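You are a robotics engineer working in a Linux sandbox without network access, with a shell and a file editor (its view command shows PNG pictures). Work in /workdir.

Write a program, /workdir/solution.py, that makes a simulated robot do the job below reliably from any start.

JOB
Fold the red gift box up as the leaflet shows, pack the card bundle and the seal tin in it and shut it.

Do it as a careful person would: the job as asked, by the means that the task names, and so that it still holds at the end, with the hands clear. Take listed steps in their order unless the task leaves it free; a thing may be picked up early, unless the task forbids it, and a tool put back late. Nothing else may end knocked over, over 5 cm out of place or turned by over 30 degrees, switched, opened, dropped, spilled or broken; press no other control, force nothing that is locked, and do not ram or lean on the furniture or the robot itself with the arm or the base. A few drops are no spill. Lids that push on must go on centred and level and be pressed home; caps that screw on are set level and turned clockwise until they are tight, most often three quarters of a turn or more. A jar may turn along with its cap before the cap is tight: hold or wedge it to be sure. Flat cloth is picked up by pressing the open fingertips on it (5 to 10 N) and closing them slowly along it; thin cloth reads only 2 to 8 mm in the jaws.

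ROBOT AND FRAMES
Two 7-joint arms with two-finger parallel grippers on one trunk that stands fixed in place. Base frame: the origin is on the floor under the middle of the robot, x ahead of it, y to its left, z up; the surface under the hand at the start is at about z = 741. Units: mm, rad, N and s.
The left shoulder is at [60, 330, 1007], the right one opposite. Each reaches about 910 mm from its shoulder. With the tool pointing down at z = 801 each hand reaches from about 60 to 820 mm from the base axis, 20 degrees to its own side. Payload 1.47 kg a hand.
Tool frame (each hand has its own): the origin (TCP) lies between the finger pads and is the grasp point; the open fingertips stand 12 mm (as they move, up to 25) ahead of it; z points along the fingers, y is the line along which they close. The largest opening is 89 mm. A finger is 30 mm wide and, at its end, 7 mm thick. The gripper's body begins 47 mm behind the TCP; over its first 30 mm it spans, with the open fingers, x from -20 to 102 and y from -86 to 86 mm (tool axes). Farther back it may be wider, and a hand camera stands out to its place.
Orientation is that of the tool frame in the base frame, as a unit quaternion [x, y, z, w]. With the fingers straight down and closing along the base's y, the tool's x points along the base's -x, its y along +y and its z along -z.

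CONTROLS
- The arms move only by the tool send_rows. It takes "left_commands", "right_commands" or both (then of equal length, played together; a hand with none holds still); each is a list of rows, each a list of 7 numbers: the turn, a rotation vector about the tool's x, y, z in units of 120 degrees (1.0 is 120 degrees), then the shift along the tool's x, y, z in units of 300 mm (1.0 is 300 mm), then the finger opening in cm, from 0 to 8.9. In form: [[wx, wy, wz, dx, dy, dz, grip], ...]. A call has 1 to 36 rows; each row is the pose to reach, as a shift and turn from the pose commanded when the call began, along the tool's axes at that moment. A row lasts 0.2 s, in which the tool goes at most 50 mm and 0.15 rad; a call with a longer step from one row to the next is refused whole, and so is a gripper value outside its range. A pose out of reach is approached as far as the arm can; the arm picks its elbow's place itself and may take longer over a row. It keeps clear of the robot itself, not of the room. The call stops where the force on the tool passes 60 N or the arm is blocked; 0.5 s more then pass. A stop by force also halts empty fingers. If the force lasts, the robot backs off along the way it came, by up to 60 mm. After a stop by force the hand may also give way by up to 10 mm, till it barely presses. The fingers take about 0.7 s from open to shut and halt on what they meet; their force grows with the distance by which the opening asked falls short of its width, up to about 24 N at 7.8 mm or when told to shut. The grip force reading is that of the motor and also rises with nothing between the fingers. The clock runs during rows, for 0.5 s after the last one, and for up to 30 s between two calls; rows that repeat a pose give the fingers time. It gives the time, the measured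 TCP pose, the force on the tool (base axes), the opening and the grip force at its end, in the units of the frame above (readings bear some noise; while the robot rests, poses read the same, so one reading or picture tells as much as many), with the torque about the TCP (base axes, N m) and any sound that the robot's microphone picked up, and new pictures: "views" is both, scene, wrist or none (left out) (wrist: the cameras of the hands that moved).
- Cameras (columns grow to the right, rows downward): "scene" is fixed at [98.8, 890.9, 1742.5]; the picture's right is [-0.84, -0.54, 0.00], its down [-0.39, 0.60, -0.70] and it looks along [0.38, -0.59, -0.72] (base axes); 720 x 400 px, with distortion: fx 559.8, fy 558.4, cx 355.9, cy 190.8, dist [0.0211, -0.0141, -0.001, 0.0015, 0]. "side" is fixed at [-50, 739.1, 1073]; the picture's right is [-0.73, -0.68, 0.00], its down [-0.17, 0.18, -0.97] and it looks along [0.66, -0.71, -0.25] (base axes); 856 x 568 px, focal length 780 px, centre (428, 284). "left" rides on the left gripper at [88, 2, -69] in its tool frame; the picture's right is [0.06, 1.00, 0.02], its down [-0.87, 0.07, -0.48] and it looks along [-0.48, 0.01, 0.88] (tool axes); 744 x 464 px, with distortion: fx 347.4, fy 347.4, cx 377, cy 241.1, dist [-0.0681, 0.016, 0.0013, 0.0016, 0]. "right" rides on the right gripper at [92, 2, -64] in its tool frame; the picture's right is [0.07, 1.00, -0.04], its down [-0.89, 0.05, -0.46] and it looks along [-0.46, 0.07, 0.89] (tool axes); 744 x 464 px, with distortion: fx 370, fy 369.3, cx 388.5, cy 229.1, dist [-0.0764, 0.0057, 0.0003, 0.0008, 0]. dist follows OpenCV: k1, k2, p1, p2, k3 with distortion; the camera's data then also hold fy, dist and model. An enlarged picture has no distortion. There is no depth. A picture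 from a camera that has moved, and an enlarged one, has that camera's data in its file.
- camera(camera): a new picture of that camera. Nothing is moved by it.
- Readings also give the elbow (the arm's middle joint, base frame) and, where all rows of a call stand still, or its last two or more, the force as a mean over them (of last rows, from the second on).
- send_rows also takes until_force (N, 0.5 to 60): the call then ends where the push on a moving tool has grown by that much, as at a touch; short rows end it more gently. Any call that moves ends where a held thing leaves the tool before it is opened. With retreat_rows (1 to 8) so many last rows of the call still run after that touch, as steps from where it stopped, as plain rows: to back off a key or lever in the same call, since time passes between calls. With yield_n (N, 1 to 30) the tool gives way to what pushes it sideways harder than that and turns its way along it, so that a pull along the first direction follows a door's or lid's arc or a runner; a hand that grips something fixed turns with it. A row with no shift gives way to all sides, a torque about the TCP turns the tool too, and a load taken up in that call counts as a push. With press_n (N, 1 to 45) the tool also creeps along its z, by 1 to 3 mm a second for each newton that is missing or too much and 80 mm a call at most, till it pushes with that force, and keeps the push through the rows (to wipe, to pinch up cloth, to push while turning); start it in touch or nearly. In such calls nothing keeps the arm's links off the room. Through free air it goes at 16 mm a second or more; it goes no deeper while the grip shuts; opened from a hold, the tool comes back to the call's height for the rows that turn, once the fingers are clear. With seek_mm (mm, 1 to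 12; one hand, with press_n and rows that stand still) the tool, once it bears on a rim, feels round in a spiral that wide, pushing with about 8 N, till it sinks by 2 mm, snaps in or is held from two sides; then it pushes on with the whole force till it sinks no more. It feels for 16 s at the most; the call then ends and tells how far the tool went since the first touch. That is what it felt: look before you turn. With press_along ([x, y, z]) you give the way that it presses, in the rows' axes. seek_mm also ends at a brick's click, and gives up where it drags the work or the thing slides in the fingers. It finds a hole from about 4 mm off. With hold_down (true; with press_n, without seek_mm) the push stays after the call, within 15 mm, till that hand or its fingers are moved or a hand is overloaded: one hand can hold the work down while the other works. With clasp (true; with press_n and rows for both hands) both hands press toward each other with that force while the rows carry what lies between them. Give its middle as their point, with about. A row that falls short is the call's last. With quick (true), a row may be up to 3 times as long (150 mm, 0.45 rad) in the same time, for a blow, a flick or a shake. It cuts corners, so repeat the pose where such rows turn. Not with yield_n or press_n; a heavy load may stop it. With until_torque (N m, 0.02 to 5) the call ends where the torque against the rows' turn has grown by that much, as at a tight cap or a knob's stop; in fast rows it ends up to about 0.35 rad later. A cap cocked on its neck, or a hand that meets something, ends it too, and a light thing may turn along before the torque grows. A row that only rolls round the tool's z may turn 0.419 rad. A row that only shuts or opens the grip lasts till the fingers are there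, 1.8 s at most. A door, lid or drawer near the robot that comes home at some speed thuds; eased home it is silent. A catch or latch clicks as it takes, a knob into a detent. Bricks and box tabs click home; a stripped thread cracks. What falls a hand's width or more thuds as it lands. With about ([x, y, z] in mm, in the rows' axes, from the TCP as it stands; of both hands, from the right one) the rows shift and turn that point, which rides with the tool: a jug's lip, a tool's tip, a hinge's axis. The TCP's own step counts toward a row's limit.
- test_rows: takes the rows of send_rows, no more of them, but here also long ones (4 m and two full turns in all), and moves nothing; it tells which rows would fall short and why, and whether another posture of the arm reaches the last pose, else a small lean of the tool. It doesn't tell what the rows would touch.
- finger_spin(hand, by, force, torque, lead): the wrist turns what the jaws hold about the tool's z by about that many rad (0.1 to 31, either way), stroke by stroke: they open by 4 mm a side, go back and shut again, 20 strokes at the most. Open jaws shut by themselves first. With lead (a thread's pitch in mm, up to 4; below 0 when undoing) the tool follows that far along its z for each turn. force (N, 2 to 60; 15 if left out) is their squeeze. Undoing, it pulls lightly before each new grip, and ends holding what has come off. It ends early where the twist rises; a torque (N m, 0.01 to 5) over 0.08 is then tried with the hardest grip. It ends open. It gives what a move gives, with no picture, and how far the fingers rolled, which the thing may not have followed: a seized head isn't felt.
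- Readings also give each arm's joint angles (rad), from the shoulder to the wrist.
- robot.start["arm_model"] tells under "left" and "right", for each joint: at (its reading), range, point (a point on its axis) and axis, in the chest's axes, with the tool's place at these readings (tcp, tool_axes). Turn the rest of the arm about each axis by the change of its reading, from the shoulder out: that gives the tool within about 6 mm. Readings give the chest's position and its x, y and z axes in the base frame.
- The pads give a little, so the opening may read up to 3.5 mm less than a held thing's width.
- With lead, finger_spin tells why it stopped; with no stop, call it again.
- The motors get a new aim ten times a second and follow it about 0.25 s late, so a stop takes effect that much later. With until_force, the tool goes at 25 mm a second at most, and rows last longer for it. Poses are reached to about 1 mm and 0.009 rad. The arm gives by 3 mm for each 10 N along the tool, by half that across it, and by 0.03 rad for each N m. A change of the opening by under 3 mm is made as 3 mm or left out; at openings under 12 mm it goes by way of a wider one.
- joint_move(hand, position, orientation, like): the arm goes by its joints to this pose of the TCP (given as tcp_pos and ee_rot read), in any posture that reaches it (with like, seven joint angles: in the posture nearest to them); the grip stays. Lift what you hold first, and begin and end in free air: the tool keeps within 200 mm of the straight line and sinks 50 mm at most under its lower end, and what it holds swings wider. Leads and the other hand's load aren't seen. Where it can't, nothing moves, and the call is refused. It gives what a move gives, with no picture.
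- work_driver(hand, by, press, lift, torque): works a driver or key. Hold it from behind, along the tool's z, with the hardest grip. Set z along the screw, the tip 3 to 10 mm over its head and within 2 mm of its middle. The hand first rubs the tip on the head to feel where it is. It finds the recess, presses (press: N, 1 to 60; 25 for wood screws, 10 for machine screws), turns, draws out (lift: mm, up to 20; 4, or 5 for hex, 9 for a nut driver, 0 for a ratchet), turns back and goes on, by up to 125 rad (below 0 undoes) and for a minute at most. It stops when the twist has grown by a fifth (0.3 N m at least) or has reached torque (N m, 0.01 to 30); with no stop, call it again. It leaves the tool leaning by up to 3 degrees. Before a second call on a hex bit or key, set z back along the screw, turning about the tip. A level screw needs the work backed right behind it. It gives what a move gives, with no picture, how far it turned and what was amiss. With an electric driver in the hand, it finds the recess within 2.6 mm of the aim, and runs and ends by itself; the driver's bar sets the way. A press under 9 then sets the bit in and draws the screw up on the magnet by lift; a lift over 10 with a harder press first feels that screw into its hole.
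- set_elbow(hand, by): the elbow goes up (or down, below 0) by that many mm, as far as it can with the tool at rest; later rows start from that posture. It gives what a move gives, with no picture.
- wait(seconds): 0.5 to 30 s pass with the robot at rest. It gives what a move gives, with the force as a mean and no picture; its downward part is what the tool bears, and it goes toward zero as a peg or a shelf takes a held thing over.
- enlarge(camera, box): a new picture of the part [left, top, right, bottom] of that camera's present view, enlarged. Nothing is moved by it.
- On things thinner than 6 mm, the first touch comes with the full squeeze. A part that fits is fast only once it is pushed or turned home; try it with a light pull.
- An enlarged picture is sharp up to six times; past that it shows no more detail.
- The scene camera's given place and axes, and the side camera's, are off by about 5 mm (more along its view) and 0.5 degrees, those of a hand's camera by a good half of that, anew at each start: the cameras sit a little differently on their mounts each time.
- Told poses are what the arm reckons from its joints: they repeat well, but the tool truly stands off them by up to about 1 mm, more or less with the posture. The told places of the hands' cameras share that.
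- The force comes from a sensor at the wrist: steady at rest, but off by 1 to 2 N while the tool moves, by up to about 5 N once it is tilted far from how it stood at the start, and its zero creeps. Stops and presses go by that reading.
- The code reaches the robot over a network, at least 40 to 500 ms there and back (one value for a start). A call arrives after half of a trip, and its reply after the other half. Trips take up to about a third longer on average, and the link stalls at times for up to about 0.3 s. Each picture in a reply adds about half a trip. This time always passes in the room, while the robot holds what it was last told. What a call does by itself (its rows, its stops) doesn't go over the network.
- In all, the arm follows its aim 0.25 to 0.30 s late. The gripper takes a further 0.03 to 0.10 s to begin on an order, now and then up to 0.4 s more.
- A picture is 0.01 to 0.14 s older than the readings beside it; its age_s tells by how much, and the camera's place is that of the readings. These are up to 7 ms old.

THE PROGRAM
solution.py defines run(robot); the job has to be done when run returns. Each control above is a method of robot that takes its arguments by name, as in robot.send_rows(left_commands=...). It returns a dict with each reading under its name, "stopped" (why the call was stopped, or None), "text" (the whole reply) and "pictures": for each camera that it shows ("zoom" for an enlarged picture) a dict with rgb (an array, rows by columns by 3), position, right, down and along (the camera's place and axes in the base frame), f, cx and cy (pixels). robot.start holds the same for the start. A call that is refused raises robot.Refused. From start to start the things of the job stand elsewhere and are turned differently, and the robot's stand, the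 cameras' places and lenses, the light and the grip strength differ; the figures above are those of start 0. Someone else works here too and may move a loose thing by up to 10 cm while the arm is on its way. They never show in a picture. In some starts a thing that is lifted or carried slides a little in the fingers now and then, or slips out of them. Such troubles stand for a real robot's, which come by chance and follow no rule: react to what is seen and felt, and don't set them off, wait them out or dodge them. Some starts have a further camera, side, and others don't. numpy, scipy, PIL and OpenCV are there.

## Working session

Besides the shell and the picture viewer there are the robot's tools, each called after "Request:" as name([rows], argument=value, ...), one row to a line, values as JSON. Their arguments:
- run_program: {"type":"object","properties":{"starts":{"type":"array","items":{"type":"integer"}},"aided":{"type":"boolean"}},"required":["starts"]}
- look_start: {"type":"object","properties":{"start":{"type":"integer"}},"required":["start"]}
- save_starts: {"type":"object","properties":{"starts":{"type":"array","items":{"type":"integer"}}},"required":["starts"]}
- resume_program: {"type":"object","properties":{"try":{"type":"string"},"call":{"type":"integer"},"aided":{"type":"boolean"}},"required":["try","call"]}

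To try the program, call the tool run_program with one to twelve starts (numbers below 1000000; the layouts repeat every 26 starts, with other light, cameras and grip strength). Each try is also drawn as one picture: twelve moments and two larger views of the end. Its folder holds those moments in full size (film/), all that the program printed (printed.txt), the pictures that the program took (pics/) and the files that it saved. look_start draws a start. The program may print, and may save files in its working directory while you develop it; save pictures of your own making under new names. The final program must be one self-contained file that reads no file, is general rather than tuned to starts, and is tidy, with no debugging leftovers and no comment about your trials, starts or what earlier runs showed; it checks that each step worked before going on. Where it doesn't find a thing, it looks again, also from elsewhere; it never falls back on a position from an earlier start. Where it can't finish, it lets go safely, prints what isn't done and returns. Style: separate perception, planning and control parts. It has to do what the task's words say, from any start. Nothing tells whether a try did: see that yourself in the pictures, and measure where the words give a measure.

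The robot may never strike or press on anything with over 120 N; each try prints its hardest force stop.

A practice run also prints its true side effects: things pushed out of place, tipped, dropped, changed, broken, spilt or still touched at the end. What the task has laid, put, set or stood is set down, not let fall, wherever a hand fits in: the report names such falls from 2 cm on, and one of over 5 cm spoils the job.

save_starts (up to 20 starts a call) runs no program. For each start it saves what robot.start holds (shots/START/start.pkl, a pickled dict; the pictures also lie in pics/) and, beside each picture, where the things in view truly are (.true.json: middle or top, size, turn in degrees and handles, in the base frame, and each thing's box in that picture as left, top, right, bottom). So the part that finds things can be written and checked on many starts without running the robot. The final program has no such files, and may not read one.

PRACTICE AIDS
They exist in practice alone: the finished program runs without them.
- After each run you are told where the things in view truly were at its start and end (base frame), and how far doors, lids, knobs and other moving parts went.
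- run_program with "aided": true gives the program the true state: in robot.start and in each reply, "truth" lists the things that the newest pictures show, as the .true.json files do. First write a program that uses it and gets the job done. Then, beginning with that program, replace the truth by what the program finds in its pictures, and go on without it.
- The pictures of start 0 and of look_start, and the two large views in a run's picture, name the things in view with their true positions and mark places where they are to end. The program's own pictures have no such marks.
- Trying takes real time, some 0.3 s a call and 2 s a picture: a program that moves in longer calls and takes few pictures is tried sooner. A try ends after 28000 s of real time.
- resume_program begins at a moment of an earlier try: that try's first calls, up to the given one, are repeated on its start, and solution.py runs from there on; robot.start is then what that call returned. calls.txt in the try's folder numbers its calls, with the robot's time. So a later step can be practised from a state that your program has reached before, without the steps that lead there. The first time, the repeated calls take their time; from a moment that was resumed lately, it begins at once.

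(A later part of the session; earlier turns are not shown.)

```bash
cd /workdir && grep -n "slide_blank" runs/057_start82/log.txt | cut -c1-200 | head -60; cat src/e_job.py
```

```text
1:  . 23 slide_blank+11 l[-146.4  105.4  108.9] F[ 0.  -0.5  0. ] w0 r[-145.2 -106.1  109.5] F[-0.2 -0.5 -0.1] w0
2:  . 25 slide_blank+13 l[-144.6  106.     5.7] F[-0.1  0.2 -0.1] w0 r[-146.1 -104.7    5.8] F[0.5 0.3 0.4] w0
3:  > 26 slide_blank+14 l[-145.7  105.     0.2] F[-0.4  0.1  0.6] w0 r[-145.8 -104.3    0. ] F[-1.3  0.2  3.7] w0
4:  > 27 slide_blank+15 l[-157.6  168.1    1.1] F[ 0.3  3.8 -0.5] w0 r[-144.2  -29.3   -0.1] F[-0.8 -4.5  1.2] w0
5:  > 28 slide_blank+17 l[-146.7  103.2    1.5] F[ 0.1 -0.1 -0.1] w0 r[-145.7 -102.4    1. ] F[-0.4  0.  -0.1] w0
8:  . 32 slide_blank+11 l[-145.7  106.1  108.9] F[-0.1 -0.4  0.2] w0 r[-145.6 -106.4  109. ] F[ 0.2 -0.3  0.4] w0
9:  . 34 slide_blank+13 l[-145.5  104.5    6.2] F[ 0.2 -0.1  0.3] w0 r[-146.1 -104.4    6.7] F[ 0.6  0.2 -0.1] w0
10:  > 35 slide_blank+14 l[-145.8  105.7   -0.1] F[-0.6  1.   2.2] w0 r[-145.8 -105.7    0. ] F[-1.7 -0.9  4.5] w0
11:  > 36 slide_blank+15 l[-120.4   49.4    0.3] F[-0.1  3.3  0.4] w0 r[-119.2 -148.4    0. ] F[-0.8 -3.   0.9] w0
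12:  > 37 slide_blank+17 l[-145.2  104.1    1.6] F[ 0.7  0.  -0.6] w0 r[-145.5 -103.6    1.2] F[-0.6 -0.1 -0.1] w0
15:  . 41 slide_blank+11 l[-146.1  105.5  109.7] F[ 0.3  0.  -0.3] w0 r[-145.2 -105.7  109.1] F[ 0.   0.  -0.3] w0
16:  . 43 slide_blank+13 l[-145.6  106.4    5.5] F[0.2 0.3 0.5] w0 r[-145.1 -104.9    6.1] F[0.4 0.  0.1] w0
17:  > 44 slide_blank+14 l[-145.5  104.7    0. ] F[-1.6  0.9  2.7] w0 r[-146.  -105.2    0.2] F[-1.6 -0.3  4.4] w0
18:  > 45 slide_blank+15 l[-171.2   74.4    0.6] F[-0.7  3.1 -0.2] w0 r[-171.7 -123.3    0.1] F[ 0.2 -2.7  0.6] w0
19:  > 46 slide_blank+17 l[-145.7  103.     1.7] F[-0.5 -0.1  0. ] w0 r[-146.2 -103.4    1.2] F[-0.2  0.3  0.2] w0
22:  . 50 slide_blank+11 l[-146.1  105.3  109.4] F[-0.2  0.1  0.2] w0 r[-146.  -106.1  108.9] F[ 0.7 -0.4 -0.5] w0
23:  . 52 slide_blank+13 l[-145.2  105.8    6. ] F[ 0.  -0.4 -0.2] w0 r[-144.5 -105.3    6.8] F[-0.3  0.3  0.3] w0
24:  > 53 slide_blank+14 l[-145.7  105.9    0. ] F[-0.7  1.5  4.8] w0 r[-145.8 -105.6    0.1] F[-1.8 -2.2  7.3] w0
25:  > 54 slide_blank+15 l[-143.5  174.6    0.2] F[ 0.3  2.7 -0.2] w0 r[-146.6  -23.4    0. ] F[-0.8 -3.2  0.9] w0
26:  > 55 slide_blank+17 l[-145.6  103.5    0.5] F[ 0.4 -0.2  0.2] w0 r[-146.4 -103.3    0. ] F[ 0.2 -0.1  0.1] w0
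29:  . 59 slide_blank+11 l[-145.3  105.6  109.1] F[ 0.3 -0.5 -0.3] w0 r[-144.4 -105.5  109.1] F[-0.5  0.   0.4] w0
30:  . 61 slide_blank+13 l[-145.6  106.3    6.4] F[-0.1  0.5  0.3] w0 r[-146.7 -104.8    5.9] F[ 0.1  0.2 -0.3] w0
31:  > 62 slide_blank+14 l[-145.5  104.7    0. ] F[-0.3  1.1  3.2] w0 r[-145.  -106.2    0. ] F[-0.6 -1.1  3.9] w0
32:  > 63 slide_blank+15 l[-118.1  129.2    0.1] F[-0.8  2.5  1.1] w0 r[-114.9  -68.7    0.1] F[ 0.7 -3.5 -0.4] w0
33:  > 64 slide_blank+17 l[-145.8  102.6    0.7] F[ 0.1 -0.7  0.2] w0 r[-145.3 -103.4    1.8] F[ 0.4 -0.5 -0.1] w0
36:  . 68 slide_blank+11 l[-144.8  106.6  109.3] F[0.  0.2 0.2] w0 r[-144.8 -106.4  108.8] F[-0.1  0.1 -0.2] w0
37:  . 70 slide_blank+13 l[-145.4  105.     6.3] F[0.2 0.1 0. ] w0 r[-146.1 -104.8    5.5] F[ 0.1 -0.1  0.4] w0
38:  > 71 slide_blank+14 l[-145.4  105.     0. ] F[-0.8  0.5  3.4] w0 r[-145.6 -105.7    0.2] F[-0.2  0.1  0.1] w0
39:  > 72 slide_blank+15 l[-175.4   69.1    0.1] F[1.2 4.7 0.9] w0 r[-176.8 -128.4    0.3] F[-0.1 -4.1  0.3] w0
40:  > 73 slide_blank+17 l[-144.7  102.6    1. ] F[-0.3  0.   0.1] w0 r[-145.4 -103.1    1.7] F[-0.1  0.3 -0.4] w0
# ---------------------------------------------------------------------------- the job

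ITEMS = ('card bundle', 'seal tin')
OVERVIEW_HEIGHT = ROUGH_TABLE_HEIGHT + 280
GRASP_DEPTH = 13
TRIES = 5

# place gives the x at which the carton has to be; creases are the angles that the action should leave.
Step = namedtuple('Step', 'name action done place creases lookout', defaults=(None, {}, 150))


class Job:
    """The leaflet's steps, the packing and the shutting; each is checked, and tried again if need be."""

    def __init__(self, robot):
        self.robot, self.arms = robot, Arms(robot)
        self.mounts = {hand: np.zeros(6) for hand in HANDS}
        self.carton = None
        self.items = {}
        self.table_front = self.table_back = self.lane = None
        self.taken_at = {}

    def plan(self, hand):
        return Planner(self.carton, hand)

    @property
    def near_hand(self):
        return 'left' if self.carton.y > 0 else 'right'

    # Looking

    def look(self, hand, middle):
        view = View({**self.arms.reply, **self.robot.camera(camera=hand)}, hand)
        view.mount(self.mounts[hand])
        view.learn_colours(middle)
        return view

    def look_from(self, paths, middle):
        self.arms.travel(paths)
        return [self.look(hand, middle) for hand in paths]

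    def way_up(self, hand, height=None):
        """Off whatever the hand presses on, and straight up till it is clear of the carton."""
        pose = self.arms.at_rest(hand)
        if height is None:
            height = self.carton.edge_points()[:, 2].max() + 20
        rise = max(0, height + tip_length(pose.opening) - pose.position[2])
        return [pose, shifted(pose, Z * min(rise, 6)), shifted(pose, Z * rise)]

    def survey(self, expected, lookout):
        """Lifts both hands and measures the carton, with the creases that have just been worked."""
        carton = self.carton = self.carton.but(expected)
        for x in (lookout, -40, 190, 60):
            views = self.look_from({hand: self.way_up(hand) + [self.plan(hand).lookout(x)] for hand in HANDS},
                                   carton.origin)
            found = track(carton, views, expected)
            if found:
                self.carton = found
                return
        raise Failure('the box is not to be seen as expected')

    def confirm_place(self, hand):
        """Fails if the carton has been moved since the last survey."""
        seen = fit_area(self.carton, [self.look(hand, self.carton.origin)], dict(x=16, y=16, yaw=6), 2)
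        if np.linalg.norm(seen.origin - self.carton.origin) > 9 or abs(seen.yaw - self.carton.yaw) > 4:
            raise Failure('the box has moved')

    def overview(self, x, y, heading):
        return self.look_from({hand: [upright(hand, (x, SIGN[hand] * y, OVERVIEW_HEIGHT), heading, 89)]
                               for hand in HANDS}, np.array([500, 0, ROUGH_TABLE_HEIGHT]))

    def measure_blank(self, offset):
        """Finds the blank, the items and the cameras' mounting errors from four sides; feels for the table."""
        arms = self.arms
        arms.travel({hand: self.way_up(hand, OVERVIEW_HEIGHT) for hand in HANDS})
        for hand in filter(arms.is_wound, HANDS):
            arms.take_usual_posture(hand, upright(hand, (450, SIGN[hand] * 190, OVERVIEW_HEIGHT + 40), 0, 89))
        views = self.overview(380 + offset, 110, 0)
        item_views = self.overview(480 + offset, 200, 90)
        views += self.overview(590, 130 + offset, 180)
        carton = find_blank(views)
        if not carton:
            raise Failure('no flat blank is to be seen')
        views += self.overview(np.clip(carton.x + 50, 400, 580), 80, 270)
        spreads = dict(x=30, y=30, yaw=10, W=15, D=10, H=5)
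        self.carton, share = fit_edges(carton, views, dict(spreads, z=15), self.mounts)
        if share < .7:
            raise Failure('the views of the blank disagree')
        self.feel_table()
        self.carton, _ = fit_edges(self.carton, views, spreads, self.mounts)
        xs = self.carton.edge_points()[:, 0]
        self.table_front, self.table_back = xs.min(), xs.max()
        for name, view in product(ITEMS, item_views + views[:4]):
            view.mount(self.mounts[view.hand])
            middle = np.array([self.carton.x, SIGN[view.hand] * 230, self.carton.z + ITEM_HEIGHT])
            best = self.items[name].score if name in self.items else 0
            item = find_item(name, view, middle, 220) if best < .85 else None
            if item and item.score > best:
                self.items[name] = item
        self.lane = free_lane(self.carton, self.items.values())
        self.survey({}, 150)

    def feel_table(self):
        arms, hand = self.arms, self.near_hand
        touch = upright(hand, self.carton.origin + Z * CARD, 270, 0)
        aside = shifted(arms.aim[OTHER[hand]], -SIGN[hand] * Y * 90)
        arms.travel({hand: [shifted(touch, Z * 100), shifted(touch, Z * 12)], OTHER[hand]: [aside]})
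        height = arms.feel(hand, touch, 12)
        if height is None:
            raise Failure('the table is not where it is seen')
        self.carton['z'] += height
        self.confirm_place(OTHER[hand])

    # Placing the carton

    def flat_place(self):
        """The x at which the blank lies wholly on the part of the table that it has shown to be free."""
        carton = self.carton
        front = carton.D / 2 + 2 * carton.H + RIM
        back = carton.D / 2 + carton.H + carton.lid_length + carton.flap
        return max(self.table_front + 3 + front, min(430, self.table_back - back))

    def lid_place(self):
        """The x at which the tuck flap is within reach; the light tray may overhang for that."""
        plan = Planner(self.carton.but(dict(x=0, y=abs(self.lane), yaw=0)), 'left')
        x, y, _ = plan.beside(plan.tuck(), self.carton.flap + 8, 0).position
        farthest = SHOULDER[0] + np.sqrt(EASY_REACH ** 2 - (SHOULDER[1] - y) ** 2) - x
        return np.clip(farthest, self.table_front - 60 + plan.d, self.packing_place())

    def packing_place(self):
        return max(np.clip(self.last_place(), 435, 445), self.last_place() - 55)

    def last_place(self):
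        return self.table_front + 25 + self.carton.D / 2

    def is_astray(self, x):
        return abs(self.carton.x - x) > 12 or abs(self.carton.y - self.lane) > 12 or abs(self.carton.yaw) > 6.5

    def bring_to(self, x):
        goal = self.carton.but(dict(x=x, y=self.lane, yaw=0))
        if self.carton['inner wall']:
            self.pinch_tray('left', 25)
            self.carton = goal
            self.arms.move({'left': [self.plan('left').pinch(25.5, 0)]}, step=10)
            self.release_tray('left', 25)
        else:
            self.slide_blank(goal)

    def slide_blank(self, goal):
        """Two fingertips, just off the table, guide the blank by the edges of its inner wall."""
        carton, arms = self.carton, self.arms
        shift, swing = goal.origin - carton.origin, np.clip(wrap(-carton.yaw), -70, 70)
        stages = [carton.moved(shift * u).but({'yaw': carton.yaw + swing * u}) for u in (0, *np.linspace(0, 1, 12))]

        def guiding(hand):
            floor = np.clip(arms.measured(hand).position[2] - self.plan(hand).by_inner_wall(0, 0).position[2], -1, 1)
            plans = [Planner(stage, hand) for stage in stages]
            return [arms.pushing(hand, plan.by_inner_wall(0, floor), plan.way(Y * -2.5)) for plan in plans]

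        arms.travel({hand: [self.plan(hand).by_inner_wall(6, 110)] for hand in HANDS})
        self.confirm_place('left')
        arms.travel({hand: [self.plan(hand).by_inner_wall(6, 6)] for hand in HANDS})
        arms.move({hand: [self.plan(hand).by_inner_wall(6, -1)] for hand in HANDS}, step=3)
        arms.move({hand: guiding(hand) for hand in HANDS}, step=5)
        self.carton = stages[-1]
        arms.move({hand: [self.plan(hand).by_inner_wall(4, 1)] for hand in HANDS}, step=3)

    def pinch_tray(self, hand, z):
        arms, plan = self.arms, self.plan(hand)
        arms.travel({hand: [arms.aim[hand], plan.pinch(190, 30), plan.pinch(plan.h + 15, 30)],
                     OTHER[hand]: [self.plan(OTHER[hand]).lookout(140)]})
        self.confirm_place(OTHER[hand])
        arms.move({hand: [plan.pinch(z, 30)] * 2 + [plan.pinch(z, 0)] * 2}, step=25)
        if not 5 < arms.measured(hand).opening < 14:
            raise Failure('the front wall is not between the fingers')

    def release_tray(self, hand, z):
        plan = self.plan(hand)
        self.arms.move({hand: [plan.pinch(z, 0)] + [plan.pinch(z, 30)] * 3 + [plan.pinch(100, 30)]})

    # Folding

    def hold(self, hand, force, *place):
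        """Pins a flat panel to the table, after a last look from the other hand."""
        arms, pose = self.arms, self.plan(hand).hold(*place)
        arms.travel({hand: [shifted(pose, Z * 150), shifted(pose, Z * 70)]})
        self.confirm_place(OTHER[hand])
        arms.travel({hand: [shifted(pose, Z * 8)]}, step=25)
        arms.move({hand: [pose, arms.pushing(hand, pose, -Z * force)]}, step=3)

    def prise(self, hand, flap, top, push):
        """Raises a flap off the table by the friction of a fingertip that is pressed on its edge."""
        arms = self.arms

        def bearing(angle, force, out=0, down=0):
            plan = Planner(self.carton.moved(Z * floor), hand)
            way = plan.edge_normal(flap, angle)
            return arms.pushing(hand, shifted(plan.on_edge(flap, angle), way * out), -way * force - Z * down)

        floor, outward = 0, self.plan(hand).edge_normal(flap, 0)
        start = shifted(self.plan(hand).on_edge(flap, 0), outward * 8)
        arms.travel({hand: [shifted(start, Z * z) for z in (110, 60, 30)]})
        for force in push + np.array([0, 2.5, 5]):
            arms.travel({hand: [shifted(start, Z * 4)]}, step=20)
            arms.move({hand: [bearing(0, 0, 5, 2), bearing(0, 0, 0, 2), bearing(0, force, 0, 2)]}, step=2.5)
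            miss = arms.measured(hand).position - self.plan(hand).on_edge(flap, 0).position
            if arms.force(hand) @ outward < force / 4 or miss[2] > 2.7:
                raise Failure('the edge is not where it is seen')
            self.carton, floor = self.carton.moved(outward * (miss @ outward)), min(miss[2], 1)
            arms.move({hand: [bearing(top * u ** 1.5, force) for u in (0, *np.linspace(0, 1, top // 4))]})
            held = arms.force(hand) @ self.plan(hand).edge_normal(flap, top) > 1.8
            arms.move({hand: [bearing(.8 * top, force), bearing(.6 * top, .6 * force), bearing(.5 * top, 0),
                              bearing(.5 * top, 0, 10)]}, step=15)
            if held:
                return
        raise Failure('the edge slips off the fingertip')

    def crease(self, hand, paths, seconds):
        """Holds a panel bent well past its angle for a while, since card springs back."""
        there, back = paths
        self.arms.move({hand: there})
        self.arms.wait(seconds)
        self.arms.move({hand: back})

    def fold_flap(self, hand, name, flap, angle, seconds):
        if self.carton[name] < 22:
            self.prise(hand, flap, 60, 15)
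        else:
            self.arms.travel({hand: [self.plan(hand).beside(flap, flap.length + 7, 80)]})
        self.crease(hand, self.plan(hand).fold(flap, angle), seconds)

    def fold_side(self, hand):
        self.hold(OTHER[hand], 32, 0)
        self.fold_flap(hand, f'{hand} side', self.plan(hand).side(), 150, 8)

    def fold_ear(self, hand, end):
        self.hold(OTHER[hand], 14, -end * 8)
< truncated lines 268-281 >
...shifted(roll[0], Z * z) for z in (110, 70, 0)]})
        arms.move({other: roll})
        if arms.force(other)[2] < 1.2:
            raise Failure('the front wall slipped off the fingers')
        arms.travel({hand: self.way_up(hand, self.carton.z + plan.h + 35)
                     + [shifted(plan.dip(0), Z * z) for z in (35, 35, 16)]})
        arms.move({hand: [plan.dip(a) for a in range(0, 66, 5)],
                   other: [helper.dip(a, shut=True) for a in range(0, 26, 5)]}, step=5)
        arms.move({other: self.way_up(other, self.carton.z + plan.h + 22) + helper.straddle(plan.h + 14)}, step=15)
        arms.move({hand: plan.straddle(.42 * plan.h + 3)}, step=15)
        self.lock_front(hand, other)

    def lock_front(self, hand, other):
        """The inner wall is squeezed upright; eased again under a push on the rim, its two tabs click home."""
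        arms, plan, helper = self.arms, self.plan(hand), self.plan(other)
        rim, clicks = helper.on_rim(), arms.clicks
        arms.move({hand: plan.squeeze(), other: helper.squeeze()})
        if not 6 < arms.measured(hand).opening < 14:
            raise Failure('the front wall is not between the fingers')
        arms.travel({other: helper.unstraddle(25) + [shifted(rim, Z * z) for z in (20, 20, 20, 10)]})
        arms.move({other: [rim, arms.pushing(other, rim, -Z * 22)]}, step=3)
        for again in range(TRIES):
            if again:
                arms.move({other: [arms.pushing(other, rim, -Z * (34 - 4 * again))]}, step=3)
                arms.move({hand: [plan.astride(6, RIM / 2, RIM / 2)] * 5})
            arms.move({hand: [plan.astride(6, -2.6, RIM + 2.6)] * 3})
            arms.move({other: [arms.pushing(other, rim, -Z * 43)] * 6}, step=3)
            locked = arms.clicks >= clicks + 2
            if locked:
                break
        arms.move({other: [rim, shifted(rim, Z * 8), helper.astride(plan.h + 25, 0, 0)]}, step=15)
        # A wall that is not locked springs open, and would wedge between fingers that leave it no room.
        arms.move({hand: plan.unstraddle(25 if locked else 65)})

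    def raise_back(self, edge, angle):
        """Lifts the tray, sets it down with the lid on the other hand's fingers, and swings the lid up."""
        arms, hand, other = self.arms, 'left', 'right'
        self.pinch_tray(hand, 14)
        start = self.plan(hand)
        self.carton = self.carton.but(dict(x=self.packing_place(), y=self.lane, yaw=0))
        plan, helper = self.plan(hand), self.plan(other)
        self.taken_at = {hand: plan.pinch(14, 0)}
        arms.move({hand: [start.pinch(15, 0), start.pinch(45, 0), plan.pinch(72, 0)]}, step=12)
        if not arms.is_holding(hand):
            raise Failure('the box slipped from the fingers')
        arms.travel({other: [helper.scoop(edge, 70, 40), helper.scoop(edge, 40, 28),
                             helper.scoop(edge, 21, 28), helper.scoop(edge, 21)]})
        arms.move({hand: [plan.pinch(z, 0) for z in (20, 14, 12)]}, step=12)
        self.taken_at = {}
        self.crease(other, ([helper.scoop(edge, a) for a in np.linspace(21, angle, 14)],
                            [helper.scoop(edge, a) for a in np.linspace(angle, 30, 8)]
                            + [helper.scoop(edge, 30, 28), shifted(helper.scoop(edge, 50, 30), Z * 60)]), 1.5)
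        self.release_tray(hand, 14)

    def lay_lid_back(self):
        """Lays the lid on the table again, which backs it while its wings and flap are folded."""
        arms, hand = self.arms, self.near_hand
        plan = self.plan(hand)
        self.hold(OTHER[hand], 12, -10)
        arms.move({hand: [plan.on_open_lid(a) for a in (70, *np.linspace(55, 0, 12))]})
        self.crease(hand, ([arms.pushing(hand, plan.on_open_lid(0), -Z * 15)],
                           [plan.on_open_lid(a) for a in (0, 5, 10, 15, 25)]), 4)

    def fold_wing(self, hand):
        flap = self.plan(hand).wing()
        self.hold(OTHER[hand], 32, flap.crease[0])
        self.fold_flap(hand, f'{hand} lid wing', flap, 155, 4)

    def fold_tuck(self):
        """Creases the tuck flap only lightly: its spring is what holds the lid shut."""
        hand = self.near_hand
        flap = self.plan(hand).tuck()
        self.arms.travel({hand: [self.plan(hand).lookout(270)]})
        self.hold(OTHER[hand], 34, flap.crease[0] - 93, 5, -8)
        self.fold_flap(hand, 'lid flap', flap, 108, .5)

    # Packing

    def seek(self, hand, name):
        """Looks for an item where it was last seen, and then all over the work area."""
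        z = self.carton.z + ITEM_HEIGHT
        places = [self.items.pop(name).top] if name in self.items else []
        places += [np.array([x, SIGN[hand] * y, z]) for y in (230, 40) for x in (420, 580)]
        for heading, place in product((180, 270), places):
            tip = place + turn(Z, SIGN[hand] * heading) @ X * -25 + Z * 235
            tip[0] = min(tip[0], 660)
            view, = self.look_from({hand: self.way_up(hand) + [upright(hand, tip, heading, 89)]}, place)
            item = find_item(name, view, place, 170)
            if item:
                self.items[name] = item
                return item
        raise Failure(f'the {name} is not to be seen')

    def pick(self, name):
        """Takes an item by its sides with the hand on its side of the carton, and gives that hand."""
        arms = self.arms
        side = self.items[name].top[1] - self.carton.y if name in self.items else self.berth(name)[1]
        hand, other = HANDS if side > 0 else HANDS[::-1]
        arms.travel({other: [self.plan(other).aside()]})
        item = self.seek(hand, name)
        others = [footprint(thing) for thing in self.items.values() if thing.name != name]
        heading, opening = choose_grasp(hand, item, np.vstack([self.carton.edge_points(), *others]))
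        view, = self.look_from({hand: [upright(hand, item.top + Z * z, heading, 89) for z in (170, 90)]}, item.top)
        close = find_item(name, view, item.top, 12, .55)
        if not close or np.linalg.norm(close.top - item.top) > 8:
            raise Failure(f'the {name} has moved')
        grasp = upright(hand, close.top - Z * GRASP_DEPTH, heading, close.width)._replace(opening=opening)
        arms.travel({hand: [shifted(grasp, Z * z) for z in (60, 60, 25)]}, step=20)
        if arms.move({hand: [grasp]}, step=5, until_force=5):
            raise Failure(f'the fingers do not get round the {name}')
        arms.move({hand: [grasp._replace(opening=close.width - 15)]})
        if not arms.is_holding(hand) or arms.measured(hand).opening > close.width + 9:
            raise Failure(f'the {name} is not between the fingers')
        self.taken_at = {hand: arms.aim[hand]}
        return hand

    def berth(self, name):
        """Where an item goes in the carton: clear of where the wings and the tuck flap come down."""
        w = self.carton.W / 2
        return np.array([4, w - 47 if name == 'card bundle' else -34, CARD])

    def pack(self, name):
        arms, carton = self.arms, self.carton
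        hand = self.pick(name)
        grip, spot = arms.aim[hand], carton.to_base(self.berth(name))
        heading = (180 if name == 'card bundle' else 270) + SIGN[hand] * carton.yaw
        width, lift = arms.measured(hand).opening, Z * (carton.H + 9)
        down = upright(hand, spot + Z * (ITEM_HEIGHT - GRASP_DEPTH), heading, width)._replace(opening=grip.opening)
        clear_of_lid = shifted(down, self.plan(hand).way(Y * 115))
        way = grip, grip._replace(axes=down.axes), clear_of_lid, down
        arms.travel({hand: [shifted(pose, lift) for pose in way]}, step=25)
        self.confirm_place(OTHER[hand])
        if arms.is_holding(hand):
            arms.move({hand: [shifted(down, -Z * 4)]}, step=5, until_force=3)
        if not arms.is_holding(hand):
            raise Failure(f'the {name} slipped from the fingers')
        if arms.measured(hand).position[2] > down.position[2] + 12:
            raise Failure(f'the {name} does not go down into the box')
        self.taken_at = {}
        loose = arms.measured(hand)._replace(opening=width + 7)
        arms.move({hand: [loose] * 3 + [shifted(loose, lift)]}, step=25)
        self.items[name] = self.items[name]._replace(top=spot + Z * ITEM_HEIGHT)
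        self.seek(hand, name)

    def is_packed(self, name):
        """The item lies within the walls, clear of the lid's flaps and of the other item's berth."""
        if name not in self.items:
            return False
        w, d = self.carton.W / 2, self.carton.D / 2
        x, y, _ = self.carton.from_base(footprint(self.items[name])).T
        least = -9 if name == 'card bundle' else 7 - w
        return RIM + 5 - d < x.min() and x.max() < d - 4 and least < y.min() and y.max() < w - 7

    def shut(self):
        """One hand brings the lid over while the other steadies the box and then tucks the flap in."""
        arms, hand, other = self.arms, 'left', 'right'
        plan, helper = self.plan(hand), self.plan(other)
        ajar, entered = plan.lid_angle(14), plan.lid_angle(-7)
        level = plan.h - 10
        approach, path = plan.raise_lid(ajar)

        def bearing(angle):
            return arms.pushing(hand, plan.across_lid(angle), -Z * 7)

        round_about = [helper.aside(), helper.aside(-270), helper.before_front(-50, 140), helper.before_front(-35, level)]
        arms.travel({other: round_about, hand: [plan.at((120, 120, 225))]})
        self.confirm_place(hand)
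        arms.travel({other: [helper.before_front(-3, level)], hand: approach}, step=30)
        arms.move({hand: path})
        arms.move({hand: [bearing(ajar)]})
        arms.move({other: [helper.before_front(-40, level), helper.before_front(-40, plan.h + 60)]
                   + [helper.on_tuck(ajar, a) for a in np.linspace(25, 178 - ajar, 10)]})
        angles = np.linspace(ajar, plan.lid_angle(-3), 5)
        arms.move({hand: [bearing(a) for a in (*angles, entered)], other: [helper.on_tuck(a, 178 - a) for a in angles]})
        arms.move({other: [helper.before_front(-25, plan.h + 18), helper.before_front(-25, level),
                           helper.before_front(-5, level)]})
        arms.move({hand: [bearing(a) for a in np.linspace(entered, 91, 8)]})
        arms.wait(4)
        arms.move({hand: [shifted(plan.across_lid(91), Z * z) for z in (0, 3, 6, 10, 40)]})
        onward = max(0, self.last_place() - self.carton.x)
        arms.move({other: [helper.before_front(onward - 5, level - 10)]}, step=8)
        self.carton = self.carton.moved(X * onward)
        arms.travel({other: round_about[::-1], hand: [plan.at((40, 40, 180)), plan.at((120, 120, 225))]})

    # The whole

    def mend_postures(self):
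        arms = self.arms
        for hand in filter(arms.is_flipped, HANDS):
            aim = arms.aim[hand]
            near = aim._replace(position=np.array([440, SIGN[hand] * 170, aim.position[2] + 30]))
            arms.travel({hand: [near]})
            arms.take_usual_posture(hand, near)
            arms.travel({hand: [aim]})

    def let_go(self):
        """Sets down what a hand carries where it was taken, and opens fingers that hold something."""
        arms, taken_at, self.taken_at = self.arms, self.taken_at, {}
        for hand in filter(arms.is_holding, HANDS):
            if hand in taken_at:
                up = self.way_up(hand, self.carton.z + self.carton.H + 18)
                rise = up[-1].position[2] - taken_at[hand].position[2]
                arms.move({hand: up + [shifted(taken_at[hand], Z * rise)]}, step=25)
                arms.move({hand: [taken_at[hand]]}, step=5, until_force=4)
            pose = arms.measured(hand)
            arms.move({hand: [pose._replace(opening=pose.opening + 10)] * 3})

    def steps(self):
        def fold(name, action, place, angle, least, lookout=150, **more):
            return Step(f'the {name}', action, lambda: self.carton[name] > least, place, {name: angle, **more}, lookout)

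        def ears(end, way):
            return [fold(f'{hand} {end} ear', partial(self.fold_ear, hand, way), self.flat_place, 85, 55)
                    for hand in HANDS]

        w = self.carton.W / 2
        return [
            *[fold(f'{hand} side', partial(self.fold_side, hand), self.flat_place, 85, 70) for hand in HANDS],
            *ears('front', -1),
            fold('front wall', self.lift_front, self.flat_place, 35, 20),
            Step('the inner wall', self.roll_front, lambda: self.carton['inner wall'] and self.carton['front wall'] > 78,
                 creases={'front wall': 90, 'wall top': 90, 'inner wall': 90}),
            *ears('back', 1),
            fold('back wall', partial(self.raise_back, w - 4.5 + self.carton.flap, 96), None, 40, 22, -30, lid=5),
            Step('laying the lid back', self.lay_lid_back, lambda: self.carton['back wall'] + self.carton['lid'] < 20,
                 self.packing_place, {'back wall': 10, 'lid': 0}, -30),
            *[fold(f'{hand} lid wing', partial(self.fold_wing, hand), self.lid_place, 88, 75, -10) for hand in HANDS],
            fold('lid flap', self.fold_tuck, self.lid_place, 52, 38, 250),
            fold('back wall', partial(self.raise_back, w - 3, 100), None, 40, 28, -30, lid=5),
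            *[Step(f'packing the {name}', partial(self.pack, name), partial(self.is_packed, name),
                   self.packing_place, lookout=-30) for name in ITEMS],
            Step('shutting the lid', self.shut, lambda: min(self.carton['lid'], self.carton['back wall']) > 78,
                 self.packing_place, {'back wall': 90, 'lid': 90, 'lid flap': 90})]

    def find_work(self):
        for offset in (0, 50, 25):
            try:
                return self.measure_blank(offset)
            except Failure as failure:
                print(f'Looking again: {failure}')
        raise Failure('the blank is not found')

    def carry_out(self, step):
        for _ in range(TRIES):
            if step.done():
                return
            expected = {name: self.carton[name] for name in step.creases}
            try:
                self.mend_postures()
                if step.place and self.is_astray(step.place()):
                    self.bring_to(step.place())
                else:
                    step.action()
                    expected = step.creases
            except Failure as failure:
                print(f'{step.name.capitalize()}: {failure}')
                self.let_go()
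            self.survey(expected, step.lookout)
        if not step.done():
            raise Failure(f'{step.name} does not succeed')


def run(robot):
    job, undone = Job(robot), ['folding', 'packing', 'shutting']
    try:
        job.find_work()
        steps = job.steps()
        for i, step in enumerate(steps):
            undone = [later.name for later in steps[i:]]
            job.carry_out(step)
        print('The box is folded, packed and shut.')
    except Failure as failure:
        print(f'Stopped, as {failure}. Not done: {", ".join(undone)}.')
```

```bash
cd /workdir && cat src/a_common.py src/d_control.py; cat dev/build.py; cat dev/k.sh
```

```text
"""Folds a roll-end gift box from its flat blank, packs a card bundle and a tin, and shuts it.

Parts: geometry, the carton's model, perception, planning, control, and the job's steps.
Lengths are in mm, forces in N and angles in degrees. The carton's frame has its origin on the
table under the middle of the bottom panel, x toward the lid, y to the left and z up.
"""
import re
from collections import namedtuple
from functools import partial
from itertools import product

import cv2
import numpy as np
from scipy.optimize import least_squares
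from scipy.spatial.transform import Rotation

# ---------------------------------------------------------------------------- geometry

X, Y, Z = np.eye(3)
HANDS = ('left', 'right')
SIGN = {'left': 1, 'right': -1}
OTHER = {'left': 'right', 'right': 'left'}
DOWN = np.diag([-1.0, 1.0, -1.0])
PAD_HALF_WIDTH = 15.3
PAD_THICKNESS = 5.8
ROUGH_TABLE_HEIGHT = 741.0


class Failure(Exception):
    """A step did not have its effect."""


def turn(axis, degrees):
    return cv2.Rodrigues(np.asarray(axis, float) * np.radians(degrees))[0]


def cos_sin(degrees):
    return np.cos(np.radians(degrees)), np.sin(np.radians(degrees))


def wrap(degrees, period=360):
    return (degrees + period / 2) % period - period / 2


def tip_length(opening):
    """How far the fingertips stand ahead of the TCP; the jaws swing on 55 mm links."""
    return np.sqrt(55 ** 2 - (opening / 2 - 9.04) ** 2) - 29.74


def hand_blocks(opening):
    """Blocks that hold the hand, as (low, high) corners in the tool frame; its camera is last."""
    half, blocks = opening / 2, []
    for k in (1, -1):
        blocks += [((-18, k * (half - 3), 2), (18, k * (half + 15), -50)),
                   ((-20, k * (half - 6), -46), (20, k * (half + 48), -80))]
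    blocks += [((-42, -55, -70), (42, 55, -330)), ((-60, -26, -80), (108, 26, -148))]
    return np.sort(blocks, 1) + Z * tip_length(opening)


# ---------------------------------------------------------------------------- the carton

CARD = 3.0
RIM = 6.9


class Carton(dict):
    """Pose, sizes and crease angles (under the panels' names) of the carton."""

    __getattr__ = dict.__getitem__

    @classmethod
    def blank(cls, x, y, z, yaw):
        carton = cls(x=x, y=y, z=z, yaw=yaw, W=165.0, D=130.0, H=47.0)
        carton.update({name: 0.0 for name in carton.pattern()})
        return carton

    def but(self, changes):
        return Carton(self, **changes)

    def moved(self, shift):
        return self.but(dict(zip('xyz', self.origin + shift)))

    @property
    def origin(self):
        return np.array([self.x, self.y, self.z])

    @property
    def axes(self):
        return turn(Z, self.yaw)

    @property
    def lid_length(self):
        return self.D - 3 * CARD

    @property
    def flap(self):
        """Height of the lid's wings and of its tuck flap."""
        return self.H - 8.3

    def to_base(self, points):
        return self.origin + np.asarray(points, float) @ self.axes.T

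    def from_base(self, points):
        return (np.asarray(points, float) - self.origin) @ self.axes

    def pattern(self):
        """For each panel: its parent, a point on its crease, its way out and its flat outline."""
        w, d, h = self.W / 2, self.D / 2, self.H
        rim, hem = -d - h - RIM, -d - 2 * h - RIM + 2.3
        lid, tuck = d + h, d + h + self.lid_length
        post = d - CARD

        def both(*half):
            return [*half, *[(x, -y) for x, y in half[::-1]]]

        panels = {
            'bottom': (None, (0, 0), X, both((-d, w), (d, w))),
            'front wall': ('bottom', (-d, 0), -X, both((-d - h, w + 1.5), (-d, w + 1.5))),
            'wall top': ('front wall', (-d - h, 0), -X, both((rim, w - 2.6), (-d - h, w - 2.6))),
            'inner wall': ('wall top', (rim, 0), -X, both(
                (hem, .35 * w), (hem - CARD, .36 * w), (hem - CARD, .75 * w), (hem, .76 * w),
                (hem, w - 5.4), (rim, w - 2.6))),
            'back wall': ('bottom', (d, 0), X, both((d, w), (lid, w))),
            'lid': ('back wall', (lid, 0), X, both((lid, w - 4.5), (tuck, w - 4.5))),
            'lid flap': ('lid', (tuck, 0), X, both((tuck, w - 9.2), (tuck + self.flap, w - 20.5))),
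        }
        for hand, k in SIGN.items():
            side, top, out = f'{hand} side', w + h, w - 4.5
            outlines = {
                side: ('bottom', (0, w), Y * k, [(-post, w), (-post, top), (post, top), (post, w)]),
                f'{hand} lid wing': ('lid', (0, out), Y * k, [
                    (lid + 5, out), (lid + 11, out + .33 * self.flap),
                    (lid + 21, out + .6 * self.flap), (lid + .27 * self.D, out + .82 * self.flap),
                    (lid + .39 * self.D, out + self.flap), (tuck - 24, out + self.flap),
                    (tuck - 7, out)])}
            for end, e, length in (('front', -1, .364 * self.W), ('back', 1, h + 6.5)):
                outlines[f'{hand} {end} ear'] = (side, (e * post, 0), X * e, [
                    (e * post, w + 3), (e * post, top - 2), (e * (post + .65 * length), top - 2),
                    (e * (post + length), top - 12), (e * (post + length), w + 3)])
            for name, (parent, (x, y), way, outline) in outlines.items():
                panels[name] = (parent, (x, k * y), way, [(x, k * y) for x, y in outline])
        return panels

    def panels(self):
        """For each panel: its corners at mid-thickness and its normal, in the base frame."""
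        frames, result = {None: (self.axes, self.origin + Z * CARD / 2)}, {}
        for name, (parent, crease, way, outline) in self.pattern().items():
            axes, shift = frames[parent]
            folded = axes @ turn((way[1], -way[0], 0), self[name]) if self[name] else axes
            frames[name] = folded, shift + (axes - folded)[:, :2] @ crease
            result[name] = np.array(outline) @ folded[:, :2].T + frames[name][1], folded[:, 2]
        return result

    def edge_points(self):
        """Points along all edges and creases, in the base frame."""
        return np.vstack([np.linspace(corners, np.roll(corners, 1, 0), 16).reshape(-1, 3)
                          for corners, _ in self.panels().values()])


# ---------------------------------------------------------------------------- control

ROWS_PER_CALL = 36
TURN_PER_ROW = 8.0
JOINT_GIVE = 1e-6 * np.array([.82, .82, 1.23, 1.23, 1.23, 1.54, 1.54])
TOOL_GIVE = np.array([.16, .16, .28])
WRIST_GIVE = 16e-6
USUAL_POSTURE = [.9, 0, -.4, 2.05, 0, 1.2]


def heading_of(hand, axes):
    """The tool's turn about the vertical, on the branch that the wrist can reach."""
    turned = axes @ DOWN
    angle = np.degrees(np.arctan2(turned[1, 0] - turned[0, 1], turned[0, 0] + turned[1, 1]))
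    return SIGN[hand] * ((SIGN[hand] * angle + 40) % 360 - 40)


class Leg:
    """The way of one hand from one pose to the next."""

    def __init__(self, hand, start, end):
        self.start, self.end = start, end
        self.spin = heading_of(hand, end.axes) - heading_of(hand, start.axes)
        rest = (turn(Z, self.spin) @ start.axes).T @ end.axes
        self.tilt = np.degrees(Rotation.from_matrix(rest).as_rotvec())

    def rows_needed(self, step):
        return max(np.linalg.norm(self.end.position - self.start.position) / step,
                   (abs(self.spin) + np.linalg.norm(self.tilt)) / TURN_PER_ROW, 1)

    def pose(self, share):
        return Pose(self.start.position * (1 - share) + self.end.position * share,
                    turn(Z, self.spin * share) @ self.start.axes @ turn(self.tilt, share), self.end.opening)


class Arms:
    """Moves the hands along absolute poses, and keeps the newest readings."""

    def __init__(self, robot):
        self.robot, self.reply = robot, robot.start
        self.aim = {hand: self.measured(hand) for hand in HANDS}
        self.clicks = 0
        self.zero = {hand: np.zeros(3) for hand in HANDS}

    def measured(self, hand):
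        return Pose(np.array(self.reply[f'{hand}_tcp_pos'], float),
                    Rotation.from_quat(self.reply[f'{hand}_ee_rot']).as_matrix(),
                    float(np.clip(self.reply[f'{hand}_width'], 0, 89)))

    def force(self, hand):
        reading = self.reply.get(f'{hand}_mean force', self.reply[f'{hand}_contact_force'])
        return np.array(reading, float) - self.zero[hand]

    def at_rest(self, hand):
        """The aim at which the hand stays where it is and presses on nothing."""
        return self.measured(hand)._replace(opening=self.aim[hand].opening)

    def is_holding(self, hand):
        return self.measured(hand).opening > self.aim[hand].opening + 3.5

    def wait(self, seconds):
        self.reply = self.robot.wait(seconds=seconds)

    def move(self, paths, step=40, **options):
        """Plays the hands' lists of poses together. Tells whether a touch (until_force) ended it."""
        rows = self._rows({hand: [*path, path[-1]] for hand, path in paths.items()}, step)
        for _ in range(30):
            if not any(rows.values()):
                return False
            self._send({hand: poses[:ROWS_PER_CALL] for hand, poses in rows.items()}, options)
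            reason, short = self.reply['stopped'], re.search(r'out of reach\D*(\d+)', self.reply['text'])
            if reason:
                meant, self.aim = self.aim, {hand: self.at_rest(hand) for hand in HANDS}
                if 'as much as was asked' in reason:
                    return True
                if 'left the tool' not in reason:
                    raise Failure(f'a move was {reason}')
                # Open fingers that come off the card end the call like a lost grip, and unload both hands.
                done = next((int(word) for word in reason.split() if word.isdigit()), 1) - 1
                rows = self._rows({hand: rows[hand][min(done, len(rows[hand]) - 1):] if hand in rows
                                   else [meant[hand]] for hand in HANDS}, max(step, 20))
            elif short:
                # A row that falls short ends the call; the later rows may well be within reach.
                self.aim.update({hand: self.at_rest(hand) for hand in rows})
                rows = self._rows({hand: poses[max(int(short[1]), 2):] for hand, poses in rows.items()}, 45)
            else:
                self.aim.update({hand: poses[:ROWS_PER_CALL][-1] for hand, poses in rows.items()})
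                rows = {hand: poses[ROWS_PER_CALL:] for hand, poses in rows.items()}
        raise Failure('a move kept being stopped')

    def travel(self, paths, step=45, **options):
        """A move that ends in free air, where aims and force zeros are set right."""
        self.move(paths, step, **options)
        for hand in paths:
            aim, now = self.aim[hand], self.at_rest(hand)
            if np.linalg.norm(now.position - aim.position) > .8:
                aim = aim._replace(position=now.position)
            if np.abs(now.axes - aim.axes).max() > .008:
                aim = aim._replace(axes=now.axes)
            self.aim[hand] = aim
            self.zero[hand] += self.force(hand)

    def is_flipped(self, hand):
        """Near the trunk the shoulder may flip into a posture that cannot reach far."""
        swivel, tilt = self.reply[f'{hand}_joint angles'][:2]
        return abs(swivel) > 1.5 and tilt < 0

    def is_wound(self, hand):
        """The wrist is so far round that it could not turn the hand through all its headings."""
        return self.reply[f'{hand}_joint angles'][6] > 0 and abs(heading_of(hand, self.aim[hand].axes)) < 60

    def take_usual_posture(self, hand, pose):
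        wrist = np.radians(SIGN[hand] * heading_of(hand, pose.axes)) - 2.6
        try:
            self.reply = self.robot.joint_move(
                hand=hand, position=pose.position.tolist(), like=[*USUAL_POSTURE, float(wrist)],
                orientation=Rotation.from_matrix(pose.axes).as_quat().tolist())
        except self.robot.Refused as refusal:
            print(f'The {hand} arm keeps its posture: {refusal}')
        self.aim[hand] = self.at_rest(hand)

    def _rows(self, paths, step):
        rows = {hand: [self.aim[hand]] for hand in paths}
        for i in range(max(map(len, paths.values()))):
            legs = {hand: Leg(hand, rows[hand][-1], path[min(i, len(path) - 1)]) for hand, path in paths.items()}
            count = int(np.ceil(max(leg.rows_needed(step) for leg in legs.values())))
            for hand, leg in legs.items():
                rows[hand] += [leg.pose((n + 1) / count) for n in range(count)]
        return {hand: poses[1:] for hand, poses in rows.items()}

    def _send(self, rows, options):
        commands = {}
        for hand, poses in rows.items():
            start = self.aim[hand]
            commands[f'{hand}_commands'] = [np.concatenate([
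                Rotation.from_matrix(start.axes.T @ pose.axes).as_rotvec() / np.radians(120),
                (pose.position - start.position) @ start.axes / 300,
                [np.clip(pose.opening, 0, 89) / 10]]).tolist() for pose in poses]
        try:
            self.reply = self.robot.send_rows(**commands, **options)
        except self.robot.Refused as refusal:
            raise Failure(f'a move was refused: {refusal}')
        self.clicks += str(self.reply.get('heard')).count('click')

    def _jacobian(self, hand):
        model = self.robot.start['arm_model'][hand]
        axes, shift, joints = np.eye(3), np.zeros(3), []
        for axis, point, at, now in zip(model['axis'], model['point'], model['at'],
                                        self.reply[f'{hand}_joint angles']):
            joints.append((axes @ axis, axes @ point + shift))
            turned = axes @ turn(axis, np.degrees(now - at))
            axes, shift = turned, shift + (axes - turned) @ point
        tcp = axes @ model['tcp'] + shift
        return np.array([[*np.cross(axis, tcp - point), *axis] for axis, point in joints]).T

    def pushing(self, hand, pose, push):
        """The aim at which the springy arm stands in the pose while its fingertips exert a push."""
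        moment = np.cross(pose.axes[:, 2] * tip_length(pose.opening), push)
        jacobian = self._jacobian(hand)
        give = jacobian * JOINT_GIVE @ jacobian.T @ np.concatenate([push, moment])
        return Pose(pose.position + give[:3] + pose.axes @ (TOOL_GIVE * (push @ pose.axes)),
                    Rotation.from_rotvec(give[3:] + WRIST_GIVE * moment).as_matrix() @ pose.axes, pose.opening)

    def feel(self, hand, pose, span=4):
        """How far above the pose the fingertips come to bear, or None if not within the span."""
        for height in np.arange(span - 8, -span - 5, -4):
            self.move({hand: [shifted(pose, Z * height)]}, step=4)
            if self.force(hand)[2] > 2:
                return self.measured(hand).position[2] - pose.position[2]
        return None


import sys,glob,argparse
p=argparse.ArgumentParser(); p.add_argument('--run'); p.add_argument('--first',type=int,default=0); p.add_argument('--last',type=int,default=99); p.add_argument('--watch',default=''); p.add_argument('--state',type=int); p.add_argument('--extra'); p.add_argument('--split',default=''); p.add_argument('--strict',type=int,default=1); p.add_argument('--final',action='store_true'); a=p.parse_args()
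s=''.join(open(f).read() for f in sorted(glob.glob('/workdir/src/*.py')))
if not a.final:
    st=None
    if a.run:
        d=glob.glob(f'/workdir/runs/{a.run}*')[0]; st=eval(open(f'{d}/state{a.state or a.first}.txt').read()); print('resume',d.split('/')[-1],st['call'])
    s+=f"\nSTATE={st!r}\nCALL0={st['call'] if st else 0}\nFIRST={a.first}\nLAST={a.last}\nSTRICT={a.strict}\nSPLIT={ {w.split(':')[0]:int(w.split(':')[1]) for w in a.split.split(',') if w}!r}\nWATCH={[w for w in a.watch.split(',') if w]!r}\n"+open('/workdir/dev/hook.py').read()
if a.extra: s+=open(a.extra).read()
compile(s,'s','exec'); open('/workdir/solution.py','w').write(s)
#!/bin/bash
# k.sh RUN: only the unusual events
for d in /workdir/runs/$1*; do echo "### $(basename $d) $(grep dims $d/log.txt | cut -c8-32) minshare $(grep -o 'share [0-9.]*' $d/log.txt | cut -c7- | sort | head -1) prises $(grep -c '> .*prise+14' $d/log.txt) rim $(grep -c 'lock_front+14' $d/log.txt)"; grep -E '^==|^  ! |PRINT|RETRY|EXC|END|^ bring' $d/log.txt | grep -v 'as much as was asked\|heard: click' | sed 's/hand out of reach, approached as far as the arm can//' | awk '/^==/{s=$2;next}/^ bring/{printf "[%s%s] ",s,$0;next}{print s": "substr($0,1,130)}'; done
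```

```bash
cd /workdir && python dev/build.py --strict 0 && tail -50 dev/hook.py
```

```text
SHARE=[]; _fe=fit_edges
def fit_edges(*a,**k):
    r=_fe(*a,**k); SHARE.append(r[1]); return r
_fi=find_item
def find_item(name,view,*a,**k):
    r=_fi(name,view,*a,**k); t=SPY.T.get(name)
    log('  i',name,r and (r.top,round(r.yaw),round(r.width,1).item(),round(float(r.score),2)),t and (t['centre'],t['yaw'],t['size'][1])); return r
_bring=Job.bring_to
def bring_to(self,x):
    log(' bring',round(x),round(self.lane)); _bring(self,x)
Job.bring_to=bring_to
_print=print
def print(*a,**k):
    if 'file' not in k: log(' PRINT',*a)
    _print(*a,**k)
def run(robot):
    global SPY
    SPY=s=Spy(robot); J=s.job=Job(s); t0=_time.time(); ok=False; name='find'
    try:
        if STATE:
            J.carton=Carton(STATE['carton']); J.mounts={h:np.array(v) for h,v in STATE['mounts'].items()}
            J.items={k:Item(v[0],np.array(v[1]),*v[2:]) for k,v in STATE['items'].items() if v}
            J.lane=J.carton.y
            for k,v in STATE['rest'].items(): setattr(J,k,v)
        else:
            J.find_work(); log('  dims',np.array([J.carton[k] for k in 'WDHz']),s.T.get('red gift box',{}).get('size'),s.T.get('red gift box',{}).get('foot_top_z'))
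        for i,step in enumerate(J.steps(),1):
            if i<FIRST: continue
            if i>LAST: break
            name=step.name
            log(f'== {i} {name} call {s.n} t {J.arms.reply["clock"]} real {_time.time()-t0:.0f}')
            open(f'state{i}.txt','w').write(repr(dict(call=s.n,carton={k:float(v) for k,v in J.carton.items()},mounts={h:v.tolist() for h,v in J.mounts.items()},items={k:v and [v[0],v[1].tolist(),*map(float,v[2:])] for k,v in J.items.items()},rest={k:float(v) for k,v in vars(J).items() if isinstance(v,(float,np.integer))},arm_model=s.start['arm_model'])))
            count=[0]
            def act():
                count[0]+=1
                if count[0]>1:
                    log(' RETRY',name); snap(J,'retry')
                    if STRICT and count[0]>STRICT: raise RuntimeError('retry')
                try: step.action()
                except Failure as e:
                    snap(J,'failure')
                    if 'moved' in str(e): count[0]-=1
                    elif STRICT and count[0]>=STRICT: raise RuntimeError(str(e))
                    raise
            J.carry_out(step._replace(action=act))
        ok=True
    except Exception as e:
        log(' EXC',repr(e) if isinstance(e,(RuntimeError,Failure)) else traceback.format_exc())
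    if J.carton: snap(J,'end')
    log('END',ok,name,'t',J.arms.reply['clock'],f'real {_time.time()-t0:.0f}'); _print('END',ok,name); pickle.dump(DATA,open('data.pkl','wb'))
```

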